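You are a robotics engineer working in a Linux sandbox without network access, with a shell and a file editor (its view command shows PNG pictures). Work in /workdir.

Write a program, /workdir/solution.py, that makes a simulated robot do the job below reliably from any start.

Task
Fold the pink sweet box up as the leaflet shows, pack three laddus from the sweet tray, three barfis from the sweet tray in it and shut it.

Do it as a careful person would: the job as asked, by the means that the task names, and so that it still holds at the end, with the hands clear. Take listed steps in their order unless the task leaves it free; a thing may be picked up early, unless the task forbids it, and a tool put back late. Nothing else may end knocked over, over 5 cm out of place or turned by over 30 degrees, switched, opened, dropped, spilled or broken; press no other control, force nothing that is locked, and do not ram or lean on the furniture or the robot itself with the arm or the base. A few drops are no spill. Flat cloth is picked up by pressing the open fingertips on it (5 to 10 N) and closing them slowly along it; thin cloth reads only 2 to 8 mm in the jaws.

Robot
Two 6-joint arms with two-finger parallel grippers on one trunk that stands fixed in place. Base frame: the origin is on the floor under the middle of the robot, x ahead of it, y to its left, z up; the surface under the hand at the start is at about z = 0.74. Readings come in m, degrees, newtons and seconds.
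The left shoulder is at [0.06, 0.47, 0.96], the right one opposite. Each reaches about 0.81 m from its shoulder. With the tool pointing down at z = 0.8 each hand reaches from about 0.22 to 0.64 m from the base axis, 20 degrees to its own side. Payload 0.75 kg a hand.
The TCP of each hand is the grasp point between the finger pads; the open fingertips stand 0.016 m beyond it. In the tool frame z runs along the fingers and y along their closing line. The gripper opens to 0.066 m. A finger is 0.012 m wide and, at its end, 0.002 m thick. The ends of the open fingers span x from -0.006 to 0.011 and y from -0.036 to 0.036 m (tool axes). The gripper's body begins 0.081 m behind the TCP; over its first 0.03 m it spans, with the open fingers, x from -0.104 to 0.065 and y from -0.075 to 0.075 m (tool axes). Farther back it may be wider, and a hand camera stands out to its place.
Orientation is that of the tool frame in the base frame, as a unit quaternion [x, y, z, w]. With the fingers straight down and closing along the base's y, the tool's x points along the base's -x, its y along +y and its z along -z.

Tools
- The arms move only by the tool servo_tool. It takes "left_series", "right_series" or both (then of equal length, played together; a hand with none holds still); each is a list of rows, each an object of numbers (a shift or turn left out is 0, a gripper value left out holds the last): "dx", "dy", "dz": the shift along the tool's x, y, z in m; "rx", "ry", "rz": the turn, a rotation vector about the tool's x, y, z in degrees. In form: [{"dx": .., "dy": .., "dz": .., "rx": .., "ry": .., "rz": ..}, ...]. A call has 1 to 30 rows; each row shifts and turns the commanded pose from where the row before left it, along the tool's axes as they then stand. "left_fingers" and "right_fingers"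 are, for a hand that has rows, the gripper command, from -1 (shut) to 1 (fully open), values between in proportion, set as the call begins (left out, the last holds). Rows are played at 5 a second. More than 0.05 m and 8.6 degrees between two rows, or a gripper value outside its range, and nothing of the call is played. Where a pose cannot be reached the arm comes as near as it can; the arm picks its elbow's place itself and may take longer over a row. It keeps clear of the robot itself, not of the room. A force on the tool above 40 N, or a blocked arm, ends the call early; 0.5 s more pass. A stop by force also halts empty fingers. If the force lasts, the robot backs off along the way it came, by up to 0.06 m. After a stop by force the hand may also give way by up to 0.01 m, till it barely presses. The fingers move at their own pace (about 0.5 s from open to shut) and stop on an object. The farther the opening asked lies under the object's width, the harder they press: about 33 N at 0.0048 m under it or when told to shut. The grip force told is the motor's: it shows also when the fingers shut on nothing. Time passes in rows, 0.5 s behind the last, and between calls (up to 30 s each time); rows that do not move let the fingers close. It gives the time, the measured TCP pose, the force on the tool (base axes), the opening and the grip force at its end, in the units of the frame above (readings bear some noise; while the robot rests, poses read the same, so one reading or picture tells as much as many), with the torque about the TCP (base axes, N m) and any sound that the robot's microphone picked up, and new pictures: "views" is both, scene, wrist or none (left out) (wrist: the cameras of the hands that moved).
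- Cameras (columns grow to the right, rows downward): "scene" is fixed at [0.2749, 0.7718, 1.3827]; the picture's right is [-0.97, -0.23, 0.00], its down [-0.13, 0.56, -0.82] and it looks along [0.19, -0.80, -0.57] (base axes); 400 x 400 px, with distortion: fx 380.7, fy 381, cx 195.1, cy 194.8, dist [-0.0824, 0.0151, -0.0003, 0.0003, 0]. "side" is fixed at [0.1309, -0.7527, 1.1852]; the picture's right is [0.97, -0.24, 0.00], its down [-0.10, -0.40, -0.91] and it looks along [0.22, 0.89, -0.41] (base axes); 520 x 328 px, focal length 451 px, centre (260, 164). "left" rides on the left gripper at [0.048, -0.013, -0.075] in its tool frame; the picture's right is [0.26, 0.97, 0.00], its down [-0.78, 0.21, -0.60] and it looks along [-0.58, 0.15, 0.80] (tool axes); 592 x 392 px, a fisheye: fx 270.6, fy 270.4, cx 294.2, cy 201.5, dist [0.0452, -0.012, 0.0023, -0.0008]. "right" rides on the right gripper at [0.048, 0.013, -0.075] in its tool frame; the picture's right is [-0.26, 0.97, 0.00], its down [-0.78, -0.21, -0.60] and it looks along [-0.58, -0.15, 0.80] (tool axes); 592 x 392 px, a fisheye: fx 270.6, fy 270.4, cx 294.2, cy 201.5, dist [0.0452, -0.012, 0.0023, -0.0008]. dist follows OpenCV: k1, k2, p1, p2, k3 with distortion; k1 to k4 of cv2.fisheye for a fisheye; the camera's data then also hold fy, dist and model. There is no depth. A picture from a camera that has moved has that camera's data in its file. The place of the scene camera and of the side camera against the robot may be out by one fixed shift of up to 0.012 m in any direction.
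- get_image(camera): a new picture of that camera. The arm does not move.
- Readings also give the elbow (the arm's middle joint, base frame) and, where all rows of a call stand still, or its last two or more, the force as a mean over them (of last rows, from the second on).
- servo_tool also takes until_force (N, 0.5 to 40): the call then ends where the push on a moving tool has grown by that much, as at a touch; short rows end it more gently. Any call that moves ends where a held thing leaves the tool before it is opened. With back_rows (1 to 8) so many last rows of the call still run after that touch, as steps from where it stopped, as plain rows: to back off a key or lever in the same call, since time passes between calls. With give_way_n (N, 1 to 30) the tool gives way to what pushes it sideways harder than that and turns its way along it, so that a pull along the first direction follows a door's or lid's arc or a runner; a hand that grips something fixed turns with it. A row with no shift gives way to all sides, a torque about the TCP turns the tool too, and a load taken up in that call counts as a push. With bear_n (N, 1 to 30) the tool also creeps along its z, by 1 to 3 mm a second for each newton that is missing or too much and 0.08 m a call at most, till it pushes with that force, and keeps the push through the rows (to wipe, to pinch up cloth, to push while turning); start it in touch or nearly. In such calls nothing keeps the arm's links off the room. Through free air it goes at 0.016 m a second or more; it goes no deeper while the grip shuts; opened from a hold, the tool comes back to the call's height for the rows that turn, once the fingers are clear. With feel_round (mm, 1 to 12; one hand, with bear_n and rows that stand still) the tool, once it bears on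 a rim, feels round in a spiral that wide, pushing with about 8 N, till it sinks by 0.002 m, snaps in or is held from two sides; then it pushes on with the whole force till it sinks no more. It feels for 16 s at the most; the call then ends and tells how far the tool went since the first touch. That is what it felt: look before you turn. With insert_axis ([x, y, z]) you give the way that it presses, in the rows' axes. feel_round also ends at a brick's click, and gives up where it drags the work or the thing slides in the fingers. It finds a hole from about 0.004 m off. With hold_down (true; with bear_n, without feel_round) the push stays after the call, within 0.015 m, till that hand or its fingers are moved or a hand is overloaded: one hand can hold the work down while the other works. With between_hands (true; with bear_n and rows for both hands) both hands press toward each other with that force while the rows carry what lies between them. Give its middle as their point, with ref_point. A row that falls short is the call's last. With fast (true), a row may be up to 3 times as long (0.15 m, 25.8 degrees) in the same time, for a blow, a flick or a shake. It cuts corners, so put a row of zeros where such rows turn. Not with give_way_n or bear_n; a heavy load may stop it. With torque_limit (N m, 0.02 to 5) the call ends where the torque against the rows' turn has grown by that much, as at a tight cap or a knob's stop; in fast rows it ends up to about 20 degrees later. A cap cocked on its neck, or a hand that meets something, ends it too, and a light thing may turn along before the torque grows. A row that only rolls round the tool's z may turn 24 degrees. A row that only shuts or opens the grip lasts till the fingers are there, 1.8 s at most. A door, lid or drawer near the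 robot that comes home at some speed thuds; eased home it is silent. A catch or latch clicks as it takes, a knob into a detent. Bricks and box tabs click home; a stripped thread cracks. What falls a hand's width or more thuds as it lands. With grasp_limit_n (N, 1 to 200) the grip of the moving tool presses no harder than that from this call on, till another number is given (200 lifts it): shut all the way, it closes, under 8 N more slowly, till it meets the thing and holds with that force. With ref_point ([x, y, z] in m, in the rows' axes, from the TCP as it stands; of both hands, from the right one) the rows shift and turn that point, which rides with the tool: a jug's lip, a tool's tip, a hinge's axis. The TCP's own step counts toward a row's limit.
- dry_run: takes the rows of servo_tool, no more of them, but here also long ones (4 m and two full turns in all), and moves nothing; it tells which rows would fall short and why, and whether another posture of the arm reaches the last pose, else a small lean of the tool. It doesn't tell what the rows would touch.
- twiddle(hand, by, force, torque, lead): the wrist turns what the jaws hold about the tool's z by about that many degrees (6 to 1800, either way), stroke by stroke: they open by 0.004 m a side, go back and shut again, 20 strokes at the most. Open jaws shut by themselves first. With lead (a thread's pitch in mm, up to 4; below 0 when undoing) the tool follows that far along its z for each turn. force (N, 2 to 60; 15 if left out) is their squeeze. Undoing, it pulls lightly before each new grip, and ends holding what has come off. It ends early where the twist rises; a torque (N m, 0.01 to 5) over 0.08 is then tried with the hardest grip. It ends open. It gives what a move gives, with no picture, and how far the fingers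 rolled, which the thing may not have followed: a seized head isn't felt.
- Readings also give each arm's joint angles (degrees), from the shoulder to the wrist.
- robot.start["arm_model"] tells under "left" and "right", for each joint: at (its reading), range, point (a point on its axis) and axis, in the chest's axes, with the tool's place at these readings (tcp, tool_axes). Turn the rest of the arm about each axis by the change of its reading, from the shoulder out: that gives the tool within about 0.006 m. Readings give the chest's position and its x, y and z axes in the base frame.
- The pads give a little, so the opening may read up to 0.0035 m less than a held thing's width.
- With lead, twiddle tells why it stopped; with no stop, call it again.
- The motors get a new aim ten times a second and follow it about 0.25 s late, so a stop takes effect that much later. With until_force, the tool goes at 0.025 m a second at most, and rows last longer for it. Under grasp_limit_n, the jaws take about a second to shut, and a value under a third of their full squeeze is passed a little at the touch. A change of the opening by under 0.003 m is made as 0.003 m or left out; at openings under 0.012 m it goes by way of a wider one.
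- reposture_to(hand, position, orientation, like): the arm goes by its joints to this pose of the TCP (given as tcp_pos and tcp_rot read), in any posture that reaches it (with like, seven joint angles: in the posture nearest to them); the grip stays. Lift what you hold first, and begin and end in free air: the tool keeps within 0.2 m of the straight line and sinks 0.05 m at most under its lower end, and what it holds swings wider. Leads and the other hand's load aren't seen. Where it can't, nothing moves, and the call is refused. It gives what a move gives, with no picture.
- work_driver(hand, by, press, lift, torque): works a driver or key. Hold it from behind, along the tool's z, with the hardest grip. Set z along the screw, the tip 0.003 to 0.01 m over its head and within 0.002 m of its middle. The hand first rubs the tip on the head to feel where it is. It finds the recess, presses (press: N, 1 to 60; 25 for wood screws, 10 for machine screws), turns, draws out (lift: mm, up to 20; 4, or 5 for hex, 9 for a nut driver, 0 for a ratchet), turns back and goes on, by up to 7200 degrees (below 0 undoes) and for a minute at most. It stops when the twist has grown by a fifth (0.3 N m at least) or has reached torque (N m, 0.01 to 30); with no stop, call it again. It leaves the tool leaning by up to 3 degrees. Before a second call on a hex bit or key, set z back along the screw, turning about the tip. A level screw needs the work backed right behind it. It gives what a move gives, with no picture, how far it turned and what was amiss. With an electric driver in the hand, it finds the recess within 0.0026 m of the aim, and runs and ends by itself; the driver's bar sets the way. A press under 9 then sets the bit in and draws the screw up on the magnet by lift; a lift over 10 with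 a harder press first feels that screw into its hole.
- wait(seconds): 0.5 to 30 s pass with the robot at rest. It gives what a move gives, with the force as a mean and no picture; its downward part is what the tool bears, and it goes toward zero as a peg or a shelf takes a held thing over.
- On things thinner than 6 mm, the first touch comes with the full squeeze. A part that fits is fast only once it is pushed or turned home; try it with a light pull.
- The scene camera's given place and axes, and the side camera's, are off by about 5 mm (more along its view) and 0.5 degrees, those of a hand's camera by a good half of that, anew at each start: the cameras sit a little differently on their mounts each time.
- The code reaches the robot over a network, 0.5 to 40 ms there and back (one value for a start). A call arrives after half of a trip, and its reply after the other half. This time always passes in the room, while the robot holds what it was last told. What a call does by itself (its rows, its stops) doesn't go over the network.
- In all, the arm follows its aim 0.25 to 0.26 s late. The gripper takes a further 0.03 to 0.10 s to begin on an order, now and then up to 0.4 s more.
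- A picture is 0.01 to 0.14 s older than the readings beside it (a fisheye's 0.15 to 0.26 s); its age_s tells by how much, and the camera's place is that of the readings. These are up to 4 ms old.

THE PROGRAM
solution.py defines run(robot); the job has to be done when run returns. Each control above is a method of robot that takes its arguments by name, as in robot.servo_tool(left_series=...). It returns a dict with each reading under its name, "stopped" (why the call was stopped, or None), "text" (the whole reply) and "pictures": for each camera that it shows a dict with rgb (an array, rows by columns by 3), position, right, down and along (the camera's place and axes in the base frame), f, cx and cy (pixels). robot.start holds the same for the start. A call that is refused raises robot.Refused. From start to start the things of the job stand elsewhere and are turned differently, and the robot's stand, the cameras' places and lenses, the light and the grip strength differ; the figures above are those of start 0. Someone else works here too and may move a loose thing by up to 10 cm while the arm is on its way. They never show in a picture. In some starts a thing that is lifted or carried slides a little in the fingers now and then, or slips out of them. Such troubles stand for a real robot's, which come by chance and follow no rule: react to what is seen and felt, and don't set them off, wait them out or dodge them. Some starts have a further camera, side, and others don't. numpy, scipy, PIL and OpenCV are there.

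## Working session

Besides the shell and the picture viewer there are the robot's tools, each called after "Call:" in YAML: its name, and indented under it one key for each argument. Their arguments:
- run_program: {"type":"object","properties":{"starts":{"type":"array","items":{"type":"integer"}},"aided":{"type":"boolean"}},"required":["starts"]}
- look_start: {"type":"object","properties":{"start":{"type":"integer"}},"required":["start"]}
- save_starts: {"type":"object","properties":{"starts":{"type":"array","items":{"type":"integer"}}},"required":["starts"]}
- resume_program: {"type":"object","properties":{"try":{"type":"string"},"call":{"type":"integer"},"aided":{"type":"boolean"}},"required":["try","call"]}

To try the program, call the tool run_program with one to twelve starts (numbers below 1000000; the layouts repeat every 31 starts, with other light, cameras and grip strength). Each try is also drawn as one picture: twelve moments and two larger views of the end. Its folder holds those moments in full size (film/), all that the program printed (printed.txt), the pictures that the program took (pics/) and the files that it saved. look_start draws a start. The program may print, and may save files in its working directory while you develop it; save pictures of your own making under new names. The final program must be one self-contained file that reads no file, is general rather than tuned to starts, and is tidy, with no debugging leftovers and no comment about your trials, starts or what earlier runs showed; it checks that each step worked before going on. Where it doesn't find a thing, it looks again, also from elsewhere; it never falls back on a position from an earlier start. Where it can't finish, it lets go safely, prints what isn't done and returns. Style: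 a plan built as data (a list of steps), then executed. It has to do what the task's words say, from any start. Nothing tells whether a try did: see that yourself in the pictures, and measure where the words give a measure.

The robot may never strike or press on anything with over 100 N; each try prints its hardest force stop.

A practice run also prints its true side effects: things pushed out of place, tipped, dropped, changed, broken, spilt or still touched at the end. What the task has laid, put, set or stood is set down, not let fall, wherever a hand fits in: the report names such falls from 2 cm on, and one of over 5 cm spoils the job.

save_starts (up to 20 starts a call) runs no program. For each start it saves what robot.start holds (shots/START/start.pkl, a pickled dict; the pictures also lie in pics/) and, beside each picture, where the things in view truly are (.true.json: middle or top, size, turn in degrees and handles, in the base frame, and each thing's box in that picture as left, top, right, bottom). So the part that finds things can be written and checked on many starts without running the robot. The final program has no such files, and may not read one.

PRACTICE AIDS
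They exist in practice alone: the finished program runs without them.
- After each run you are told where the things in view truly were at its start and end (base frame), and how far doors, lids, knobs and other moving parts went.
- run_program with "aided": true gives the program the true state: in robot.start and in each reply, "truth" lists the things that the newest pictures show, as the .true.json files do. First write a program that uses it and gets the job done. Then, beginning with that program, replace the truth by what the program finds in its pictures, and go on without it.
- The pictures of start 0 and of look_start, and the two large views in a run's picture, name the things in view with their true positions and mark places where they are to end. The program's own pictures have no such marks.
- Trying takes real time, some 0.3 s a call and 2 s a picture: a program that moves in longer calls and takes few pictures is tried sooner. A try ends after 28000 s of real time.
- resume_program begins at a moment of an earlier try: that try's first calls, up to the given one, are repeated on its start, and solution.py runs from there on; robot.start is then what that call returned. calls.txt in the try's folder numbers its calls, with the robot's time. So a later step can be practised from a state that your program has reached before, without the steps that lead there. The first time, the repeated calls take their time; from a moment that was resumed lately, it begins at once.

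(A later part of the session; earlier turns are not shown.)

```bash
cd /workdir && cat src/h_folding.py
```

```text
# --------------------------------------------------------------------------------------- folding

def on_blank(panel_frame, x, y, off=0):
    return put(panel_frame, mm(x, y, off))


def pin(job, hand, place, attitude):
    """Holds the box down with the shut fingers on its base."""
    axes = leaning(*attitude)
    hand.point = low_corner(axes)
    hover(job, hand, hand.at(axes, mm(*place, 73)), 0)
    hand.through([hand.at(axes, mm(*place, 3.3))])
    hand.stay(3, push=-UP * 18)


def lift_edge(job, hand, name, axes, edge, outward):
    """A fingertip slides over the table to a flat panel's edge and takes it up by friction."""
    force, top = 11, 41
    hand.through([hand.at(axes, edge + outward * 0.007 + UP * 0.012)], 0.02, free=True)
    places = ([edge + outward * 0.006 + UP * MM * height for height in (6, 3, 0.5, 0, 0)]
              + [edge + outward * MM * distance for distance in (4.5, 3, 1.5, 0, 0, 0)])
    pushes = [-UP * down for down in (0, 0, 0, 3, 7)] + [
        -outward * inward - UP * 6 for inward in np.linspace(0, force + 2, 7)[1:]]
    hand.move([hand.at(axes, place) for place in places], push=pushes)
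    centre, axis = BOX.crease(name, FLAT)
    touch, angles = put(hand.pose(), hand.point), np.r_[0, 2, np.arange(4.5, top, 3)]
    hand.move([hand.at(rotation(axis * 0.6 * angle) @ axes, put(about(centre, axis, angle), touch))
               for angle in angles],
              push=[rotation(axis * angle) @ (UP * 2 * ramp(angle, 0, 10) - outward * force)
                    for angle in angles])
    held = length(hand.miss()) < 0.008
    hand.through([hand.at(axes, put(hand.goal(), hand.point) + outward * 0.012)], push=NO_PUSH)
    return held


def fold_side(job, side, pin_place, pin_attitude):
    """Lifts a side by its edge, then gets a finger behind it and bends it well past upright."""
    hand, helper, name = job.hands[side], job.hands[OTHER[side]], f'{side} side'
    outward, opening, depth, top = X * hand.sign, 0.04, 0.010, 140
    axes, edge = leaning(-90, 9 * hand.sign), mm(136.5 * hand.sign, 0, 0)
    centre, axis = BOX.crease(name, FLAT)

    def behind(angle, radius=0.045):
        return centre + rotation(axis * angle) @ (outward * radius - UP * CARD / 2)

    def under(angle):
        return np.maximum(behind(angle) - UP * depth, [-1, -1, 0])

    pin(job, helper, pin_place, pin_attitude)
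    hand.point = low_corner(axes, np.sign(axes[:, 1] @ outward), opening)
    hover(job, hand, hand.at(axes, edge + outward * 0.007 + UP * 0.06), opening)
    rest = max(job.angles[name], 14)
    if job.angles[name] < 10:
        any(lift_edge(job, hand, name, axes, edge, outward) for _ in range(3))
    hand.through([hand.at(axes, under(rest) + outward * 0.008)], 0.005)
    hand.through([hand.at(axes, under(rest))], 0.004)
    angles = np.arange(rest, 90, 6)
    hand.move([hand.at(axes, under(angle)) for angle in angles],
              push=[rotation(axis * angle) @ (UP * 3 - outward * 4 * cos(angle)) for angle in angles])
    axes = leaning(-90, 25 * hand.sign)
    hand.through([hand.at(axes, behind(angle, 0.035)) for angle in np.linspace(90, top, 9)],
                 push=rotation(axis * top) @ UP * 4)
    job.wait(12)
    hand.through([hand.at(axes, behind(angle, 0.038)) for angle in np.arange(top - 10, 64, -12)],
                 push=NO_PUSH)
    job.angles[name] = 83
    hand.rise(0.05)
    helper.rise(0.08)


def touching(panel, panel_frame, pose, surface, off):
    """This pose, shifted along the panel's normal till the surface is `off` from its outer face."""
    points = put(inverse(panel_frame) @ pose, surface)
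    depth = max(points[panel.outside(points) < 0, 2], default=0)
    return shifted(pose, -panel_frame[:3, 2] * (CARD / 2 + depth + off))


def fold_ear(job, side, end, pin_place, pin_attitude, first_lean, last_lean, most_spin, radius):
    """The flat inside of a finger, turning with the ear, bends it well past square."""
    hand, helper = job.hands[side], job.hands[OTHER[side]]
    name, wall, toward = f'{side} {end} ear', f'{side} side', 1 if end == 'back' else -1
    opening, top, standing = 0.045, 148, job.angles[wall]
    finger = np.sign(leaning(-90)[0, 1] * hand.sign)

    def pose(angle, off=0.0):
        lean = np.add(first_lean, np.subtract(last_lean, first_lean) * ramp(angle, 40, 110))
        axes = leaning(-90 + hand.sign * toward * min(angle, most_spin), *lean)
        wall_angle = np.interp(angle, [0, 50, 90, 150], [standing, min(standing, 84), min(standing, 82), 74])
        ear = job.panel(name, **{wall: wall_angle, name: angle})
        place = on_blank(ear, hand.sign * (99.5 + 8 * ramp(angle, 40, 90)), toward * (65.7 + radius))
        return touching(BOX.panels[name], ear, hand.at(axes, place), finger_surface(finger, opening), off)

    pin(job, helper, pin_place, pin_attitude)
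    hand.point = tip(finger, opening)
    hover(job, hand, shifted(pose(0, 0.010), job.panel(wall)[:3, 0] * hand.sign * 0.06), opening)
    hand.through([pose(0, 0.008)])
    for angles in ((0, 15, 30), (45, 60, 75, 90), np.linspace(105, top, 4)):
        hand.through([pose(angle) for angle in angles])
    job.wait(8)
    hand.through([pose(angle, 0.003) for angle in np.arange(top - 15, 69, -15)], 0.012)
    job.angles.update({name: 84, wall: 73})
    hand.rise(0.055)
    helper.rise(0.08)


def square_side(job, side):
    wall = f'{side} side'
    take_wall(job, job.left, wall, wall_pose(wall, -90))
    job.angles[wall] = 84
    job.left.let_go(0.025, 0.06)


def tip_over(job, hand, name, top):
    """Tips the held box over a crease, so that the table bends the panel beyond it."""
    centre, axis = BOX.crease(name, job.angles)
    held, angles = hand.goal(), np.linspace(0, top, 11)
    hand.point = put(inverse(held), centre + axis * (axis @ (held[:3, 3] - centre)))
    path = [about(centre, axis, -angle) @ held for angle in angles]
    hand.move(path, push=[-UP * 6 * ramp(angle, 0, 8) for angle in angles])
    job.wait(8)
    hand.move(path[::-1], push=NO_PUSH)
    hand.point = tip()


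def crease_front(job):
    """Creases the front wall far enough for a finger to get under it."""
    hand, ear = job.right, job.panel('right front ear')
    across = ear[:3, 2]
    down = unit(across * across[2] - UP)
    hand.point = tip()
    pose = hand.at(np.c_[np.cross(across, down), across, down], on_blank(ear, 112, -92))
    hover(job, hand, shifted(pose, -down * 0.06), 0.035)
    hand.through([pose], 0.012)
    hand.grip(0.001, 0.006)
    tip_over(job, hand, 'front', 32)
    job.angles['front'] = 15
    hand.let_go(0.025, 0.06)


def roll_front(job):
    """One finger raises the front wall and rolls the inner wall over the ears; then both pinch it."""
    hand, opening, rest = job.right, 0.054, job.angles['front']
    finger = np.sign(leaning(180)[1, 1])

    def on_inner(front, top, inner, radius):
        return on_blank(job.panel('inner', front=front, top=top, inner=inner), 0, -120.8 - radius, -1.4)

    def pose(front, top, inner, back=0.0):
        total, depth = front + top + inner, 0.015
        axes = leaning(180, 0, np.interp(total, [15, 45, 180], [-4, -12, -15]))
        if total < 104:
            point = tip(finger, opening) + Y * finger * finger_thickness(depth) - UP * depth
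            return at(axes, on_inner(front, top, inner, 44) - Y * back, point)
        place = on_inner(front, top, inner, np.interp(total, [104, 150], [29, 31]))
        return at(axes, place - mm(0, sin(total), cos(total)) * 1.5, tip(finger, opening + 0.003))

    take_wall(job, job.left, 'left side', at(leaning(-90, 3, 32), mm(-91, 25, WALL_GRIP_HEIGHT), tip()))
    job.angles['left side'] = 90
    job.left.stay(2, push=-UP * 12)
    hand.point = tip(finger, opening)
    hover(job, hand, shifted(pose(rest, 0, 0, 0.014), UP * 0.04), opening)
    hand.through([pose(rest, 0, 0, 0.012)])
    hand.through([pose(*angles) for angles in np.linspace((rest, 0, 0), (92, 42, 14), 13)], 0.008, push=Y * 3)
    hand.through([pose(*angles) for angles in np.linspace((91, 42, 14), (91, 70, 22), 4)[1:]], 0.008,
                 push=Y * 3 - UP * 5)
    for total in (190, 205, 220, 235, 247):
        top, lean = np.interp(total, [180, 225], [70, 90]), np.interp(total, [200, 262], [-15, 0])
        place = on_inner(90, top, total - 90 - top, np.interp(total, [180, 240], [31, 33]))
        opening = (place[1] + 0.0704) / cos(lean)
        hand.point = tip(finger, opening)
        hand.through([hand.at(leaning(180, 0, lean), place)], 0.006, opening=opening,
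                     push=-UP * np.interp(total, [190, 235], [7, 10]))
    hand.point = tip()
    hand.move([hand.at(leaning(180), mm(0, FRONT_WALL_MIDDLE, 16))] * 5, opening=0, push=-UP * 10)
    job.wait(2)
    hand.through([hand.at(leaning(180), mm(0, FRONT_WALL_MIDDLE, 8))] * 3, 0.002, push=-UP * 22, opening=0, grasp_limit_n=9)
    job.wait(1)
    hand.stay(3, opening=0.02, grasp_limit_n=200)
    job.angles.update({'front': 90, 'top': 78, 'inner': 100, 'left side': 88, 'right side': 88,
                       'left front ear': 89, 'right front ear': 89})
    hand.let_go(0.025, 0.06)
    job.left.let_go(0.025, 0.06)


def lock_front(job):
    """Presses on the front wall's top, so that the inner wall's tabs click into their slots."""
    hand, axes = job.right, leaning(-90)
    hand.point = tip()
    hover(job, hand, hand.at(axes, mm(0, FRONT_WALL_MIDDLE, 95)), 0.05)
    hand.through([hand.at(axes, mm(0, FRONT_WALL_MIDDLE, 54))], free=True)
    hand.move([hand.at(axes, mm(0, FRONT_WALL_MIDDLE, 46.5))] * 8, push=-UP * 24)
    job.wait(2)
    job.angles.update(top=90, inner=90)
    hand.rise(0.05)


def crease_back(job):
    take_wall(job, job.left, 'front', wall_pose('front', 180))
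    tip_over(job, job.left, 'back', 94)
    job.angles['back'] = 43
    job.left.let_go(0.035, 0.06)


def in_plane(panel_frame, direction, flip):
    """Axes of a hand that pinches this panel, its fingers along that direction of the blank."""
    along, across = panel_frame[:3, :3] @ [cos(direction), sin(direction), 0], panel_frame[:3, 2] * flip
    return np.c_[np.cross(across, along), across, along]


def clasp(job, hand, name, place, direction, flip, opening, back, look=False):
    """Pinches a raised panel from its edge."""
    panel = job.panel(name)
    hand.point = tip()
    pose = hand.at(in_plane(panel, direction, flip), on_blank(panel, *place))
    if look:
        hover(job, hand, pose @ frame(origin=-UP * back), opening)
    else:
        hand.swing(pose @ frame(origin=-UP * back), opening=opening)
    hand.through([pose], 0.012, free=True)
    hand.grip(0.001, 0.008)


def lid_hold(job, hand):
    return inverse(job.panel('lid')) @ hand.pose()


def follow_lid(job, hand, hold):
    """Takes the lid's place from the hand that holds it."""
    hand.check_hold(0.001)
    job.box = job.box @ hand.pose() @ inverse(hold) @ inverse(job.panel('lid'))


def raise_lid(job):
    """Creases the lid, which then stands about upright; the left hand keeps hold of it."""
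    hand = job.left
    clasp(job, hand, 'lid', (-68, 196), -33, 1, 0.05, 0.06, look=True)
    hold, start, top = lid_hold(job, hand), (job.angles['back'], job.angles['lid']), (78, 64)

    def path(first, last, count):
        return [job.panel('lid', back=back, lid=lid) @ hold for back, lid in np.linspace(first, last, count)]

    hand.through(path(start, top, 14), push=-UP * 3)
    job.wait(8)
    hand.through(path(top, (50, 34), 8), push=NO_PUSH)
    job.angles.update(back=42, lid=42)
    follow_lid(job, hand, hold)
    return hold


def bend_flap(job, hand, name, place, direction, flip):
    """Pinches a flap of the held lid and turns it square; it springs back about half way."""
    top, start = 95, job.angles[name]
    clasp(job, hand, name, place, direction, flip, 0.035, 0.05)
    (centre, axis), held = BOX.crease(name, job.angles), hand.goal()
    hand.move([about(centre, axis, angle - start) @ held for angle in np.linspace(start, top, 21)[1:]])
    job.wait(5)
    job.angles[name] = 55
    hand.move([about(centre, axis, angle - start) @ held for angle in np.linspace(top, 55, 7)[1:]])
    hand.let_go(0.025, 0.05)


def flatten_wing(job, hand):
    """With one finger behind the lid, the other folds the bent wing flat on it; the hand keeps hold."""
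    name, lid, radius, opening = f'{hand.name} wing', job.panel('lid'), 0.027, 0.05
    finger, inside, outward = hand.sign, lid[:3, 2], lid[:3, 0] * hand.sign
    axes = in_plane(lid, 90 + 105 * hand.sign, finger)
    crease = on_blank(lid, 86.8 * hand.sign, 180)

    def pose(angle, opening, off=0.0):
        along = outward * cos(angle) + inside * sin(angle)
        behind = outward * sin(angle) - inside * cos(angle)
        place = crease + along * radius + behind * (CARD / 2 + off) + outward * 0.0013
        return at(axes, place, tip(finger, opening))

    start = job.angles[name] - 15
    hand.point = tip(finger, opening)
    hand.swing(pose(start, opening, 0.004) @ frame(origin=-UP * 0.04), opening=opening)
    hand.through([pose(start, opening, 0.006)], 0.012, free=True)
    hand.through([pose(angle, opening) for angle in np.linspace(start, 100, 6)], push=-outward * 5)
    for angle in (120, 140):
        opening = radius * sin(angle) + 0.006
        hand.point = tip(finger, opening)
        hand.through([pose(angle, opening)], 0.004, opening=opening, push=-outward * 5 * sin(angle))
    hand.point = tip()
    hand.through([hand.at(axes, crease - outward * 0.019 + inside * CARD / 2)] * 4, 0.004,
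                 opening=0, push=NO_PUSH)
    job.angles[name] = 172
    job.play({each: Move([each.pose()] * 2, None, NO_PUSH) for each in job.hands.values()})


def fold_flaps(job):
    """The hands take turns at holding the lid, while the other one folds its flaps."""
    left, right = job.left, job.right
    hold = raise_lid(job)
    for name, place, direction, flip in (('tuck', (48, 258), 202, -1), ('right wing', (104, 192), 236, 1)):
        if job.angles[name] < 35:
            bend_flap(job, right, name, place, direction, flip)
            follow_lid(job, left, hold)
    flatten_wing(job, right)
    follow_lid(job, left, hold)
    hold = lid_hold(job, right)
    left.let_go(0.04, 0.06)
    follow_lid(job, right, hold)
    bend_flap(job, left, 'left wing', (-104, 192), -60, -1)
    follow_lid(job, right, hold)
    flatten_wing(job, left)
    right.let_go(0.06, 0.07)
    job.wait(4)
    left.let_go(0.06, 0.07)
    job.angles.update({'left wing': 100, 'right wing': 100})


def stop_front(job, hand):
    """Sets both fingertips against the front wall."""
    axes = leaning(90, 0, -30)
    hand.point = tip() + X * 0.005
    hover(job, hand, hand.at(axes, mm(0, -90, 70)), 0.06)
    hand.through([hand.at(axes, mm(0, -80, 22)), hand.at(axes, mm(0, -71, 22))], free=True)


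def shut_lid(job):
    """The left hand lays the lid down, one finger behind the back wall; the right one guides the tuck in."""
    left, right, opening = job.left, job.right, 0.064
    finger = -np.sign(leaning(180)[1, 1])

    def on_lid(back, lid, off=0.0):
        place = on_blank(job.panel('lid', back=back, lid=lid), 0, 169, -2.4 - off)
        lean = np.degrees(np.arccos(np.clip((0.0704 - place[1]) / opening, -1, 1)))
        return left.at(leaning(180, 0, min(lean, 50)), place)

    def on_tuck(lid, tuck, off=0.0):
        flap = job.panel('tuck', back=88, lid=lid, tuck=tuck)
        return right.at(leaning(90, 0, -33), on_blank(flap, 0, 264, -1.4 - off))

    stop_front(job, right)
    left.point = tip(finger, opening)
    start, tuck, tucked = (job.angles['back'], job.angles['lid']), job.angles['tuck'], 110
    hover(job, left, shifted(on_lid(*start, 30), UP * 0.04), opening)
    left.through([on_lid(*start, 8)], free=True)
    for states in (np.linspace(start, (70, 46), 5), np.linspace((75, 46), (88, 62), 6)):
        inward = job.panel('lid', back=states[-1][0], lid=states[-1][1])[:3, 2]
        left.through([on_lid(*state) for state in states], push=inward * 4)
    job.angles.update(back=88, lid=62)
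    right.through([shifted(right.goal(), -Y * 0.03), shifted(on_tuck(62, tuck - 10, 10), -Y * 0.03),
                   on_tuck(62, tuck - 10, 6)], 0.012, opening=0.05, free=True)
    job.play({right: Move(right.straight([on_tuck(62, angle) for angle in np.linspace(tuck, tucked, 7)]),
                          None, Y * 4),
              left: Move([left.goal()] * 6, None, -Y * 4 - UP)})
    for angles in ((66, 70, 74), (77.5, 81)):
        job.play({right: Move([on_tuck(angle, tucked) for angle in angles]),
                  left: Move([on_lid(88, angle) for angle in angles], None, -Y * 4 - UP * 3)})
    job.play({right: Move(right.straight([shifted(right.goal(), mm(0, -25, 10))]), None, NO_PUSH),
              left: Move([left.goal()] * 3, None, -UP * 5)})
    left.move([on_lid(90, angle) for angle in (83, 86, 88, 90, 90)], push=-UP * 14)
    job.wait(5)
    job.angles.update({'back': 88, 'lid': 93, 'tuck': 87, 'left back ear': 88, 'right back ear': 88})
    left.rise(0.06)
    right.rise(0.04)
```

```bash
cd /workdir && cat src/i_packing.py src/j_plan.py; cat dev.py; cat stub sm st
```

```text
# ----------------------------------------------------------------------- the tray and the sweets

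TRAY_LEFT_LIMIT = -0.10
TRAY_POSTS = ((0.33, -0.15, 1.05), (0.28, -0.02, 1.08), (0.42, -0.24, 1.05))
RIM_SPOTS = [(x, y) for x in (-82, 82) for y in (-37, 37)] + [(0, -122), (0, 122)]
SLOTS = {'laddu': [mm(x, 30) for x in (-49, 49, 0)], 'barfi': [mm(x, -14) for x in (-49, 49, 0)]}
SWEET_LEAN, SWEET_GRIP, TRAVEL_HEIGHT = 18, 3, 0.057


def tray_views(job):
    for eye in TRAY_POSTS:
        target = np.array([0.42, -0.14, TABLE]) if job.tray is None else job.tray[:3, 3]
        job.right.swing(job.local(aimed(eye, target, 0)), opening=WIDE_OPEN, look=True)
        yield job.right.view()


def find_tray(job):
    for view in tray_views(job):
        pose = fit_tray(view, job.tray)
        if pose is not None:
            job.tray = pose
            return
    raise Trouble('the tray is not to be seen')


def turned_like(pose, other):
    """The tray's pose, told with the one of its two ends ahead that is nearer to the other pose's."""
    return on_table(*pose[:2, 3], yaw_of(other) + wrap(yaw_of(pose) - yaw_of(other), 180))


def tray_route(job, goal):
    return [job.tray, *line(job.tray, turned_like(goal, job.tray), 0.008, 2.5)]


def shift_tray(job, goal):
    """Pinches the tray's rim and slides it to the goal."""
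    hand, route = job.right, tray_route(job, goal)
    grips = [at(leaning(flip + (90 if x else 0)), mm(x, y, 7.5), tip())
             for (x, y), flip in product(RIM_SPOTS, (0, 180))]
    grip = max(grips, key=lambda pose: room(hand.name, [place @ pose for place in (*route[::3], route[-1])]))
    hand.point = tip()
    hand.swing(job.local(shifted(job.tray @ grip, UP * 0.07)), opening=0.034, look=True)
    fit = fit_edges([hand.view()], TRAY, job.tray, {}, {}, (16, 10, 6, 4))
    if not (is_good(fit) and is_near(fit.pose, job.tray, 0.012, 6)):
        raise Trouble('the tray is not where it was')
    job.tray = fit.pose
    hand.through([job.local(job.tray @ grip)], free=True)
    hand.grip(0.001, 0.008, 4, grasp_limit_n=200)
    route = tray_route(job, goal)
    hand.move([job.local(place @ grip) for place in route[1:]])
    job.tray = route[-1]
    hand.let_go(0.025, 0.07)


def tray_is_aside(job):
    find_tray(job)
    go_home(job, job.right)
    return TRAY.points(job.tray, {})[:, 1].max() < TRAY_LEFT_LIMIT + 0.008


def put_tray_aside(job):
    find_tray(job)
    if job.tray_home is None:
        job.tray_home = job.tray
    if TRAY.points(job.tray, {})[:, 1].max() > TRAY_LEFT_LIMIT:
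        x, y = job.tray[:2, 3]
        shift_tray(job, on_table(np.clip(x, 0.39, 0.44), min(y, TRAY_LEFT_LIMIT - 0.088), 90))


def tray_is_home(job):
    find_tray(job)
    go_home(job, job.right)
    return is_near(job.tray, turned_like(job.tray_home, job.tray), 0.02, 10)


def put_tray_back(job):
    """Pushes the box off the tray's place, if it stands on it, and slides the tray there."""
    if tray_is_home(job):
        return
    inspect(job)
    x, y, _ = np.concatenate([TRAY.points(job.local(pose), {}) for pose in tray_route(job, job.tray_home)]).T
    overlap = y[np.abs(x) < 0.11].max(initial=-1) + 0.085
    if overlap > 0 and job.angles['inner'] > 70:
        stop_front(job, job.right)
        job.right.through([shifted(job.right.goal(), Y * overlap)], 0.006)
        job.box = job.box @ frame(origin=Y * overlap)
        job.right.through([shifted(job.right.goal(), mm(0, -20, 60))])
        inspect(job)
    shift_tray(job, job.tray_home)


def is_in_box(job, sweet):
    return (np.abs(job.local(sweet.pose)[:2, 3]) < INSIDE + 0.008).all()


def count_packed(job, kind):
    """Looks into the box and counts the sweets of this kind."""
    hand = job.right
    hand.point = tip()
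    hover(job, hand, hand.at(leaning(90, 0, -SWEET_LEAN), mm(0, -25, 135)), WIDE_OPEN)
    view = hand.view()
    sweets = [sweet for each in KINDS for sweet in find_sweets(view, each) if is_in_box(job, sweet)]
    job.packed = [(sweet.kind, job.local(sweet.pose)[:2, 3]) for sweet in sweets]
    return sum(sweet.kind == kind for sweet in sweets)


def free_slot(job, kind):
    taken = np.array([place for _, place in job.packed] + [(1, 1)])
    spare = list(grid((-0.05, 0.05), (-0.02, 0.034), step=0.006))
    return max(SLOTS[kind] + SLOTS['barfi'] + SLOTS['laddu'] + spare,
               key=lambda slot: min(length(taken - slot).min(), 0.039))


def grasp_on(sweet, spin):
    """The hand's pose on a sweet, in the sweet's frame; the hand leans back from its own x."""
    kind, axes = KINDS[sweet.kind], rotation(UP * (spin - 90)) @ leaning(90, 0, -SWEET_LEAN)
    return at(axes, UP * kind.height / 2 + axes[:, 2] * (kind.height / 2 - kind.grip) / cos(SWEET_LEAN), tip())


def choose_spin(job, sweet, others):
    """The way to take a sweet that the arm reaches, with room for the fingers and little turning."""
    obstacles = np.concatenate([BOX.points(job.box, job.angles)]
                               + [put(other.pose, KINDS[other.kind].hull) for other in others])

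    def merit(spin):
        pose = sweet.pose @ grasp_on(sweet, spin)
        fingers = put(pose, np.r_[finger_surface(-1, 0.056), finger_surface(1, 0.056), HAND_BODY])
        clearance = cKDTree(obstacles).query(fingers)[0].min() / MM - 8
        turn = wrap(yaw_of(sweet.pose) + spin - yaw_of(job.box) - 90)
        return min(room('right', [pose]), clearance, 3) - abs(turn) / 90

    return max(range(0, 360, 90 if sweet.kind == 'barfi' else 15), key=merit)


def take_sweet(job, kind):
    """Takes a sweet that is not yet packed; returns the hand's pose on it, its x along the sweet's Y."""
    hand = job.right
    for view in tray_views(job):
        sweets = [sweet for each in KINDS for sweet in find_sweets(view, each) if not is_in_box(job, sweet)]
        wanted = [sweet for sweet in sweets if sweet.kind == kind]
        if wanted:
            break
    else:
        raise Trouble(f'no {kind} is to be seen')
    sweet = min(wanted, key=lambda one: length(gap(one.pose, job.box)[:2]))
    grasp = grasp_on(sweet, choose_spin(job, sweet, [other for other in sweets if other is not sweet]))
    hand.point = tip()
    hand.swing(job.local(shifted(sweet.pose @ grasp, UP * 0.06)), opening=0.056, look=True)
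    seen, share = fit_sweet(hand.view(), kind, sweet.pose[:3, 3])
    step = gap(sweet.pose, seen.pose)
    if share < 0.5 or length(step[:2]) > 0.015:
        raise Trouble(f'the {kind} is not where it was')
    turn = wrap(step[5], 90) if kind == 'barfi' else 0
    pose = job.local(shifted(sweet.pose @ frame(rotation(UP * turn)), step[:3]) @ grasp)
    hand.through([shifted(pose, UP * 0.04), pose], 0.012, free=True)
    hand.grip(0.016, 0.05, 6, grasp_limit_n=SWEET_GRIP)
    return grasp_on(sweet, 90)


def pack(job, kind):
    hand = job.right
    grasp = take_sweet(job, kind)
    width = hand.reading('opening')
    place = shifted(grasp, np.r_[free_slot(job, kind), CARD])
    hand.through([shifted(hand.goal(), UP * (TRAVEL_HEIGHT - TRAY_FLOOR)),
                  shifted(place, UP * (TRAVEL_HEIGHT - CARD))], 0.018, free=True, holding=True, look=True)
    hand.check_hold(0.7 * width)
    sight_box(job, hand)
    hand.through([shifted(place, UP * (TRAVEL_HEIGHT - CARD)), place], holding=True)
    hand.stay(3, opening=width + 0.009)
    hand.rise(0.07)
# -------------------------------------------------------------------------------------- the plan

# Where the box has to lie for each stage, so that both arms reach it.
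SIDES_SITE = on_table(0.343, 0.10, -90)
FRONT_SITE = on_table(0.336, 0.123, -20)
LID_SITE = on_table(0.31, 0.08, -90)
PACKING_SITE = on_table(0.33, 0.05, 5)
TRIES = 4

Step = namedtuple('Step', 'name site action arguments check')


def folded(wanted, doubtful=None):
    """A check that the creases in `wanted`, each with (least, most), are folded so far."""
    def check(job):
        inspect(job, {**{name: (0, 110) for name in wanted}, **(doubtful or {})})
        return all(least <= job.angles[name] <= most for name, (least, most) in wanted.items())
    return check


def surveyed(rounds):
    def check(job):
        if job.sightings:
            inspect(job)
        return len({sighting.round for sighting in job.sightings}) >= rounds
    return check


def holds(kind, count):
    return lambda job: count_packed(job, kind) >= count


def side_step(side, *arguments):
    return Step(f'fold up the {side} side', SIDES_SITE, fold_side, (side, *arguments),
                folded({f'{side} side': (62, 100)}))


def ear_step(side, end, *arguments):
    return Step(f'fold in the {side} {end} ear', SIDES_SITE, fold_ear, (side, end, *arguments),
                folded({f'{side} {end} ear': (68, 110)}, {f'{side} side': (50, 100)}))


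ROLLED = folded({'front': (80, 100), 'inner': (80, 115)})
PLAN = [
    Step('find the blank', None, survey, (), surveyed(1)),
    Step('put the tray aside', None, put_tray_aside, (), tray_is_aside),
    Step('lay the blank ready', SIDES_SITE, survey, (), surveyed(2)),
    side_step('left', (45, 0), (-90, 28, 0)),
    side_step('right', (-52, 0), (-90, -26, 0)),
    ear_step('right', 'front', (-39, 49), (-83, -22, 2), (15, 15), (15, 1), 84, 38),
    ear_step('right', 'back', (-38, -33), (-40, -22, 2), (23, -4), (28, 2), 72, 34),
    ear_step('left', 'front', (40, 25), (-150, 21, 8), (-14, 14), (-14, 4), 83, 38),
    ear_step('left', 'back', (40, -21), (-140, 16, -9), (-15, -1), (-23, 10), 66, 34),
    *(Step(f'square the {side} side', SIDES_SITE, square_side, (side,), folded({f'{side} side': (77, 100)}))
      for side in SIGN),
    Step('crease the front wall', FRONT_SITE, crease_front, (), folded({'front': (9, 60)})),
    Step('fold up the front wall and roll it in', FRONT_SITE, roll_front, (), ROLLED),
    Step('lock the front wall', FRONT_SITE, lock_front, (), ROLLED),
    Step('fold up the back wall', FRONT_SITE, crease_back, (), folded({'back': (28, 70)})),
    Step("fold the lid's flaps", LID_SITE, fold_flaps, (),
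         folded({'left wing': (80, 120), 'right wing': (80, 120), 'tuck': (30, 90)},
                {'back': (25, 70), 'lid': (20, 70)})),
    *(Step(f'pack {kind} number {count}', PACKING_SITE, pack, (kind,), holds(kind, count))
      for kind in KINDS for count in (1, 2, 3)),
    Step('shut the box', PACKING_SITE, shut_lid, (), folded({'back': (78, 100), 'lid': (82, 105)})),
    Step('put the tray back', None, put_tray_back, (), tray_is_home),
]


def stand_back(job):
    """Lets go of everything and draws both hands up out of the work."""
    for hand in job.hands.values():
        for _ in range(2):
            try:
                hand.move([hand.pose()] * 2, push=[NO_PUSH] * 2)
                if hand.pose()[2, 3] < 0.2:
                    opening = hand.reading('opening')
                    hand.let_go(min(opening + 0.012, WIDE_OPEN) if opening > 0.0008 else 0, 0.06)
                break
            except (Trouble, job.robot.Refused):
                continue


def carry_out(job, step):
    """Tries a step till its check holds; returns what stood in the way, or None."""
    trouble = None
    for _ in range(TRIES):
        try:
            try:
                if step.site is not None:
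                    bring(job, step.site)
                step.action(job, *step.arguments)
                trouble = 'it does not look right afterwards'
            except (Trouble, job.robot.Refused) as error:
                trouble = error
                stand_back(job)
                if job.sightings:
                    inspect(job)
            if step.check(job):
                return None
        except (Trouble, job.robot.Refused) as error:
            trouble = error
            stand_back(job)
    return trouble


def run(robot):
    job = Job(robot)
    for index, step in enumerate(PLAN):
        trouble = carry_out(job, step)
        if trouble is not None:
            print(f'Could not {step.name}: {trouble}.')
            print('Not done:', '; '.join(later.name for later in PLAN[index:]))
            return
    print('The box is folded, packed and shut.')
"""practice harness: logs, compares with the truth, saves states; the program itself is final.py"""
import sys,os,pickle,glob,time,traceback,json
import numpy as np
import final as F
from final import *
NAMES={'front wall':'front','wall top':'top','inner wall':'inner','back wall':'back','lid flap':'tuck','left lid wing':'left wing','right lid wing':'right wing'}
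SHORT={'left side':'sL','right side':'sR','front':'fr','top':'top','inner':'in','back':'bk','lid':'lid','tuck':'tk','left front ear':'feL','right front ear':'feR','left back ear':'beL','right back ear':'beR','left wing':'wL','right wing':'wR'}
class S: n=0; box=None; ang={}; tray=None; sweets=[]; job=None; step=-1; last={}; log=None; dump=None; pics={}; fresh={}; tilt=0; z=0
def log(*a):
    if S.log is None: S.log=open('log.txt','w')
    print(*a,file=S.log,flush=True)
def tag():
    st=[f.name for f in traceback.extract_stack() if f.filename.endswith('final.py')]
    return '>'.join(s for s in st if s not in('run','carry_out','move','through','play','stay','<genexpr>','<lambda>'))
def truth(r):
    th=r.get('truth')
    if not th: return ''
    out=''; S.fresh={}
    for e in th:
        if e['name']=='pink sweet box':
            S.box=on_table(*e['centre'][:2],e['yaw']); S.tilt=e['tilt']; t='[%d,%d,%d,%d%s]'%(*np.round(np.array(e['centre'])*1e3),e['yaw'],',t%s'%e['tilt'] if e['tilt'] else '')
            if t!=S.last.get('b'): out+=t
            S.last['b']=t
        elif e['name']=='sweet tray': S.tray=on_table(*e['centre'][:2],e['yaw'])
        elif 'now' in e and e['name'].startswith('pink'):
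            n=e['name'][15:]; n=NAMES.get(n,n); S.fresh[n]=e['now']
            if abs(e['now']-S.last.get(n,0))>=1.5: out+=' %s%d'%(SHORT[n],round(e['now'])); S.last[n]=e['now']
            S.ang[n]=e['now']
    S.sweets=[e for e in th if e['name'] in KINDS]
    return out
class Proxy:
    def __init__(s,robot): s.r=robot; s.start=robot.start; s.Refused=robot.Refused
    def __getattr__(s,name):
        def call(**k):
            try: r=getattr(s.r,name)(**k)
            except s.Refused as e: log('REFUSED',name,tag(),e); raise
            S.n+=1; out=[]
            for c,p in (r.get('pictures') or {}).items(): p['file']='%s/pics/%03d_%s.png'%(os.getcwd(),S.n,c)
            job=S.job; old=job.reply; job.reply=r
            for h in job.hands.values():
                if h.name+'_series' in k:
                    e=h.miss()*1e3; f=np.array(r[h.name+'_wrist_force'])@job.box[:3,:3]
                    out+=['%s%d e%.1f,%.1f,%.1f F%.0f,%.0f,%.0f o%.1f/%.0f'%(h.name[0].upper(),len(k[h.name+'_series']),*e,*f,r[h.name+'_opening']*1e3,r[h.name+'_grip_force'])]
            job.reply=old
            extra={a[:30]:str(b)[:110] for a,b in r.items() if not a.startswith(('left_','right_','chest','stopped ')) and a not in('text','truth','pictures','clock') and b and 'allow' not in a and 'so far' not in a}
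            log(S.n,'%.0fs'%r['clock'],tag(),*out,truth(r),extra or '')
            return r
        return call
def err(T,Tt,period=360):
    if Tt is None or T is None: return ''
    return 'err %.1f,%.1f,%.1f'%(*(T[:2,3]-Tt[:2,3])*1e3,wrap(yaw_of(T)-yaw_of(Tt),period))
def pz(T): return '(%.0f,%.0f,%.1f)'%(*T[:2,3]*1e3,yaw_of(T))
def vdump(kind,views,**k):
    if S.dump is None: S.dump=open('vision.pkl','wb')
    pickle.dump(dict(kind=kind,n=S.n,step=S.step,tag=tag(),views=[({a:b for a,b in v.lens.items() if a!='rgb'},v.pose,[f.astype('f4') for f in v.fingers]) for v in views],tbox=S.box,tang=dict(S.ang),fresh=dict(S.fresh),ttray=S.tray,sweets=S.sweets,**k),S.dump); S.dump.flush()
def wrapf(name):
    def deco(w):
        f=getattr(F,name); setattr(F,name,lambda *a,**k:w(f,*a,**k))
    return deco
@wrapf('fit_box')
def _(f,views,pose,angles,ranges):
    t=time.process_time(); fit=f(views,pose,angles,ranges); vdump('box',views,pose=pose,angles=dict(angles),ranges=ranges,fit=tuple(fit))
    log('   fit_box',pz(fit.pose),err(fit.pose,S.box),'m%d s%.2f'%(fit.matched,fit.support),*['%s %.0f/%s'%(SHORT[n],fit.angles[n],S.fresh.get(n,'?')) for n in ranges],'%.1fs'%(time.process_time()-t)); return fit
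@wrapf('fit_edges')
def _(f,views,shape,pose,angles,*a):
    fit=f(views,shape,pose,angles,*a); caller=sys._getframe(2).f_code.co_name
    if caller not in('fit_box',):
        vdump('edges',views,shape=shape.colour,pose=pose,angles=dict(angles),args=a,caller=caller,fit=tuple(fit))
        if caller!='fit_camera': log('   ',caller,pz(fit.pose),'moved %.1f,%.1f,%.1f'%(*gap(pose,fit.pose)[:2]*1e3,gap(pose,fit.pose)[5]),err(fit.pose,S.box) if shape is BOX else err(fit.pose,S.tray,180),'m%d s%.2f'%(fit.matched,fit.support))
        else: log('    fit_camera',pz(fit.pose),'m%d s%.2f'%(fit.matched,fit.support))
    return fit
def serr(sw):
    c=[e for e in S.sweets if e['name']==sw.kind]
    if not c: return ''
    e=min(c,key=lambda e:length(np.array(e['centre'][:2])-sw.pose[:2,3])); return '%.1f,%.1f'%tuple((sw.pose[:2,3]-e['centre'][:2])*1e3)+(',%.0f'%wrap(yaw_of(sw.pose)-e['yaw'],90) if sw.kind=='barfi' else '')
@wrapf('find_sweets')
def _(f,view,kind):
    r=f(view,kind); vdump('sweets',[view],what=kind); log('    find',kind,*[pz(s.pose)+serr(s) for s in r]); return r
@wrapf('fit_sweet')
def _(f,view,kind,place):
    r=f(view,kind,place)
    if sys._getframe(2).f_code.co_name!='find_sweets': vdump('sweet',[view],what=kind,place=place); log('    fit',kind,pz(r[0].pose),serr(r[0]),'%.2f'%r[1])
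    return r
@wrapf('solve_arms')
def _(f,sightings,box):
    r=f(sightings,box); pickle.dump((sightings,box,S.box),open('sightings%d.pkl'%sightings[-1].round,'wb'))
    for n,(o,m) in r[0].items(): log('    cal',n,np.round(np.degrees(o),2),np.round(m[:3,3]*1e3,1),np.round(gap(np.eye(4),m)[3:],2))
    log('    cal box',pz(r[1]),err(r[1],S.box),'misfit %.2f'%r[2],len(sightings)); return r
_init=F.Trouble.__init__
def _ti(s,*a): _init(s,*a); log('!! TROUBLE',*a,tag())
F.Trouble.__init__=_ti
def key(r): return np.r_[r['clock']/1e3,r['left_tcp_pos'],r['right_tcp_pos']]
def save(job,label):
    r,rep=job.robot,job.reply; job.robot=job.reply=None
    pickle.dump((key(rep),S.n,S.step,label,job,S.ang,S.box,S.tray),open('state_%03d.pkl'%S.n,'wb')); job.robot,job.reply=r,rep
def restore(robot):
    best=None
    for f in sorted(glob.glob('/workdir/runs/*/state_*.pkl'),reverse=True)[:3000]:
        try: st=pickle.load(open(f,'rb'))
        except Exception: continue
        if np.abs(st[0]-key(robot.start)).max()<.0006: best=st; log('resumed',f); break
    _,S.n,S.step,_,job,S.ang,S.box,S.tray=best
    for k,v in vars(Job(robot)).items():
        if not hasattr(job,k): setattr(job,k,v)
    job.robot,job.reply=robot,robot.start; job.in_step=True
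    return job
class Done(BaseException): pass
def main(robot,stop=99,tries=None,hook=None):
    rb=Proxy(robot); first=0; truth(robot.start)
    if tries: F.TRIES=tries
    for c,p in (robot.start.get('pictures') or {}).items(): p['file']='%s/pics/000_%s.png'%(os.getcwd(),c)
    if robot.start['clock']>0.5: job=restore(rb); first=S.step; 
    else: job=Job(rb)
    S.job=job; co=F.carry_out; idx={id(s):i for i,s in enumerate(F.PLAN)}
    if hook: return hook(job)
    def carry_out(_,step,*a):
        i=idx.get(id(step),S.step)
        if i<first: return None
        if i>=stop: raise Done
        S.step=i; save(job,step.name); log('=== %d %s @%d'%(i,step.name,S.n)); return co(job,step,*a)
    F.carry_out=carry_out
    try: F.run(rb)
    except Done: S.step=stop; save(job,'stop')
    except Exception: log(traceback.format_exc()); raise
    log('END',S.n,'%.0fs'%job.reply['clock'],'cpu %.0f'%time.process_time(),{SHORT[k]:round(v) for k,v in S.ang.items()})
#!/bin/bash
cd /workdir; ./build
cat > solution.py <<E
import sys; sys.path.insert(0,'/workdir')
import dev
def run(robot): dev.main(robot,$1)
E
#!/bin/bash
# summary of a run's log
d=${1:-$(/workdir/last)}; [ -d "$d" ] || d=$(ls -d /workdir/runs/$1* | head -1)
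grep "===\|!!\|fit_box\|{\|Error\|File\|cal \|REFUSED" $d/log.txt | cut -c1-${2:-150}
#!/bin/bash
# st run from to : the calls of these steps
d=$(ls -d /workdir/runs/$1* | head -1)
awk -v a=$2 -v b=${3:-$2} '/^=== /{on=($2>=a&&$2<=b)} on' $d/log.txt | sed 's/ o0.0\/2[0-9]//g; s/check>inspect>watch.*o6[0-9.]*\/0/watch/' | cut -c1-${4:-170}
```

```bash
cd /workdir && ./st 058 12 14 200; ls runs | tail -25; ls runs/041_start0 runs/058_start0
```

```text
=== 12 fold up the front wall and roll it in @183
184 470s roll_front>take_wall>hover>swing L14 e0.0,0.7,-2.3 F0,0,0 o37.7/0  feL84 fr15 beR76 
    sight_box (343,128,-23.6) moved -0.7,-1.1,-0.3 err -0.7,3.0,-0.6 m56 s0.91
185 472s roll_front>take_wall L8 e0.0,-0.3,-0.1 F-2,1,1 o37.7/0  
186 474s roll_front>take_wall>grip L3 e0.8,-0.8,0.3 F-2,1,1 o1.9/33 [344,124,742,-24] sL91 fr13 
187 475s roll_front L2 e1.2,-0.6,-0.3 F2,-2,14 o1.9/33 [344,124,741,-24] 
188 477s roll_front>hover>swing R11 e1.9,-1.1,-1.6 F0,-3,1 o53.6/0  
    sight_box (342,126,-23.3) moved -1.8,-1.9,0.3 err -2.5,2.1,0.7 m10 s0.14
189 479s roll_front R5 e0.2,1.1,0.4 F0,-1,2 o53.6/0  
190 485s roll_front R26 e2.2,0.1,2.6 F-0,-9,2 o53.3/0 [346,128,741,-22] in12 top42 fr91 feR97 feL90 
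191 486s roll_front R3 e1.8,1.3,3.0 F0,-7,6 o53.3/0  top66 in24 
192 487s roll_front R2 e1.8,-1.2,-0.9 F-0,-6,7 o40.3/0  top77 in30 fr88 feR93 sR88 
193 488s roll_front R2 e1.5,-1.0,-1.6 F-0,-3,6 o37.7/1  in48 feR91 
194 489s roll_front R2 e1.1,-2.3,-3.5 F1,-3,5 o35.2/2  in64 
195 490s roll_front R2 e1.0,-2.0,-4.8 F-0,-2,6 o28.5/1 [346,127,741,-23] in77 feR89 
196 491s roll_front R1 e0.6,-2.4,-6.6 F-1,-3,3 o21.1/1 [345,127,741,-23] in88 
197 493s roll_front R5 e-0.4,-0.7,-7.1 F-1,-2,2 o8.1/33 [344,127,741,-24] fr90 in110 top70 
198 496s roll_front>wait [344,126,741,-24] 
199 497s roll_front R6 e-0.8,-0.5,-3.4 F-0,4,19 o8.9/10  
200 499s roll_front>wait  
201 500s roll_front R3 e-0.8,-3.1,-3.1 F-0,-5,22 o18.9/0 [344,127,741,-24] in108 top69 
202 501s roll_front>let_go R2 e-0.3,2.5,2.1 F-1,-0,-3 o25.2/1  in98 fr88 top66 
203 502s roll_front>let_go R3 e-0.9,-0.9,-4.1 F-1,0,-2 o24.8/0 [343,126,741,-24] in64 top44 fr52 feR83 
204 503s roll_front>let_go L2 e0.1,-0.2,1.4 F0,0,-2 o24.8/0 [343,126,742,-24] sL83 beL73 feL85 
205 504s roll_front>let_go L3 e0.9,-0.7,1.3 F0,-0,-2 o24.8/0  
206 507s watch  
   fit_box (345,131,-23.8) err 2.3,5.0,0.2 m504 s0.85 fr 46/? in 34/63.8 2.3s
END 206 507s cpu 3 {'fr': 52, 'top': 44, 'in': 64, 'feL': 85, 'sL': 83, 'feR': 82, 'sR': 88, 'beL': 73, 'wL': 0, 'bk': 0, 'lid': 0, 'beR': 76, 'tk': 0, 'wR': 0}
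034_start0
035_start0
036_start0
037_start0
038_start0
039_start0
040_start0
041_start0
042_start0
043_start0
044_start0
045_start0
046_start0
047_start0
048_start0
049_start0
050_start0
051_start0
052_start0
053_start0
054_start0
055_start0
056_start0
057_start0
058_start0
runs/041_start0:
calls.txt
film
film.png
log.txt
pics
printed.txt
raw.pkl
solution.py
state.pkl

runs/058_start0:
calls.txt
film
film.png
log.txt
pics
printed.txt
solution.py
state_183.pkl
vision.pkl
```

```bash
cd /workdir && tail -60 runs/041_start0/printed.txt | cut -c1-230; grep -n "def roll" -A60 exp/ops.py | head -120
```

```text
147:def roll(g,H,rest=15,spin=180,w=.054,r=31):
148-    sd=np.sign(axes(g,spin)[:,1]@g.B[:3,1]); tp=H.point=tip(sd,w); deep=15; Y=g.B[:3,1]
149-    def pose(f,t,i,back=0):
150-        a=f+t+i; Rl=axes(g,spin,0,np.interp(a,[15,45,180],[-4,-12,-15]))
151-        if a<104:
152-            y,z=chain_yz(f,t,i,44); return at(Rl,BP(g,0,y-back,z),tp+[0,sd*(.003+.39*deep*mm),-deep*mm])
153-        y,z=chain_yz(f,t,i,np.interp(a,[104,150],[44-deep,r])); n=np.array([-np.sin(rad(a)),-np.cos(rad(a))])
154-        return at(Rl,BP(g,0,y+1.5*n[0],z+1.5*n[1]),tp+[0,sd*.0015,0])
155-    g.swing(H,up(pose(rest,0,0,14),.04),f=w,tag='roll over')
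156-    g.play(H,dense(H,[pose(rest,0,0,12)]),tag='roll down')
157-    st=lambda u:(rest+(92-rest)*u,42*u,14*u)
158-    g.play(H,dense(H,[pose(*st(u)) for u in np.linspace(0,1,13)],.008),push=Y*3,tag='wall'); g.expect(front=92)
159-    g.play(H,dense(H,[pose(91,42+28*u,14+8*u) for u in(.33,.67,1)],.008),push=-UP*5+Y*3,tag='top',views='wrist'); g.expect(front=92)
160-    for a in(190,205,220,235,247):
161-        t=np.interp(a,[180,225],[70,90]); y,z=chain_yz(90,t,a-90-t,np.interp(a,[180,240],[r,r+2])); ly=np.interp(a,[200,262],[-15,0])
162-        wd=(y+70.4)/np.cos(rad(ly))*mm; H.point=tip(sd,wd)
163-        g.play(H,dense(H,[at(axes(g,spin,0,ly),BP(g,0,y,z),H.point)],.006),f=wd,push=-UP*np.interp(a,[190,235],[7,16]),tag='inner%d'%a)
164-    H.point=tip(-sd,wd); T=at(axes(g,spin),BP(g,0,-70.4,9),H.point)
165-    g.play(H,dense(H,[T],.003),push=-UP*18,tag='deep')
166-    H.point=tip(0,0); T=at(axes(g,spin),BP(g,0,-65.6,9),H.point)
167-    g.play(H,dense(H,[T,T,T],.003),f=0,push=-UP*2,tag='squeeze')
168-    g.expect(front=90)
169-    g.wait(2)
170-    g.play(H,[H.goal()]*2,f=.025,push=UP*0,tag='let go'); rise(g,H,.06)
171-def pinch(g,H,name,xy,flip=1,w=.035,tilt=0,high=.06):
172-    """take the panel at the blank point xy from above"""
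173-    F=g.B@panel_frames(g.ang)[name]; p=put(F,[xy[0]*mm,xy[1]*mm,0]); y=F[:3,2]*flip
174-    z=unit(-UP+y*(y@UP)); Rl=np.c_[np.cross(y,z),y,z]@ry(rad(tilt)); tp=H.point=tip(0,0)
175-    g.swing(H,at(Rl,p-z*high,tp),f=w,tag='grip over')
176-    g.go(H,at(Rl,p,tp),step=.012,tag='grip down')
177-    g.play(H,[H.goal()]*3,f=0,tag='grip')
178-    return inv(g.B)@H.goal()
179-def tip_over(g,H,K,name,top,hold=8,F=6):
180-    c,ax=hinge(g,name); A=np.arange(0,top+.1,top/10); T=lambda a:frame(rotv(-ax*rad(a)),c-rotv(-ax*rad(a))@c)@g.B@K
181-    H.point=put(inv(T(0)),c+ax*((T(0)[:3,3]-c)@ax))
182-    g.play(H,[T(a) for a in A],push=[-UP*F*min(1,a/8) for a in A],tag='tip'); g.expect(**{name:top})
183-    g.wait(hold)
184-    g.play(H,[T(a) for a in A[::-1]],push=UP*0,tag='tip back'); g.expect(**{name:top*.5})
185-def let_go(g,H,w=.025):
186-    g.play(H,[H.goal()]*2,f=w,tag='let go'); rise(g,H,.06)
187-FLAPS={'sideL':((-1,0),136.5,45),'sideR':((1,0),136.5,45),'wingL':((-1,0),125,38.2),'wingR':((1,0),125,38.2),'tuck':((0,1),281,39)}
188-def flap(g,H,name,along,spin,side_lean,over_lean,top,roll=.6,hold=10):
189-    o,edge,r=FLAPS[name]; o=np.array(o); t=np.abs(o[::-1]); xy=o*edge+t*along
190-    lift(g,H,name,xy,o,(spin,*(o*9+t*side_lean)),roll=roll)
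191-    overbend(g,H,name,xy,o,14,top,r=r*mm,hand=(spin,*(o*over_lean+t*side_lean)),hold=hold)
192-def move(g,H,K,goals,lift=0.):
193-    Bs=[g.B]
194-    for B in goals: Bs+=line(Bs[-1],B,.008,2.5)
195-    g.play(H,[up(B@K,lift) for B in Bs[1:]],tag="shift"); g.expect(Bs[-1]); g.B=Bs[-1]
196-def pframe(g,name,**ang): return g.B@panel_frames({**g.ang,**ang})[name]
197-def inplane(F,d,flip):
198-    z=F[:3,:3]@[np.cos(rad(d)),np.sin(rad(d)),0]; y=F[:3,2]*flip
199-    return np.c_[np.cross(y,z),y,z]
200-def clasp(g,H,name,xy,d,flip,w=.04,back=.06,off=0,swing=True):
201-    """pinch the panel with the tips at its point xy, the fingers pointing along the direction d of the blank"""
202-    F=pframe(g,name); Rl=inplane(F,d,flip); p=put(F,[xy[0]*mm,xy[1]*mm,off*mm]); tp=H.point=tip(0,0)
203-    if swing: g.swing(H,at(Rl,p-Rl[:,2]*back,tp),f=w,tag='grip over')
204-    g.go(H,at(Rl,p,tp),step=.012,tag='grip down',free=.5)
205-    g.play(H,[H.goal()]*3,f=0,tag='grip')
206-    return inv(g.B)@H.goal()
207-def draw_back(g,H,d=.05,w=.04):
```

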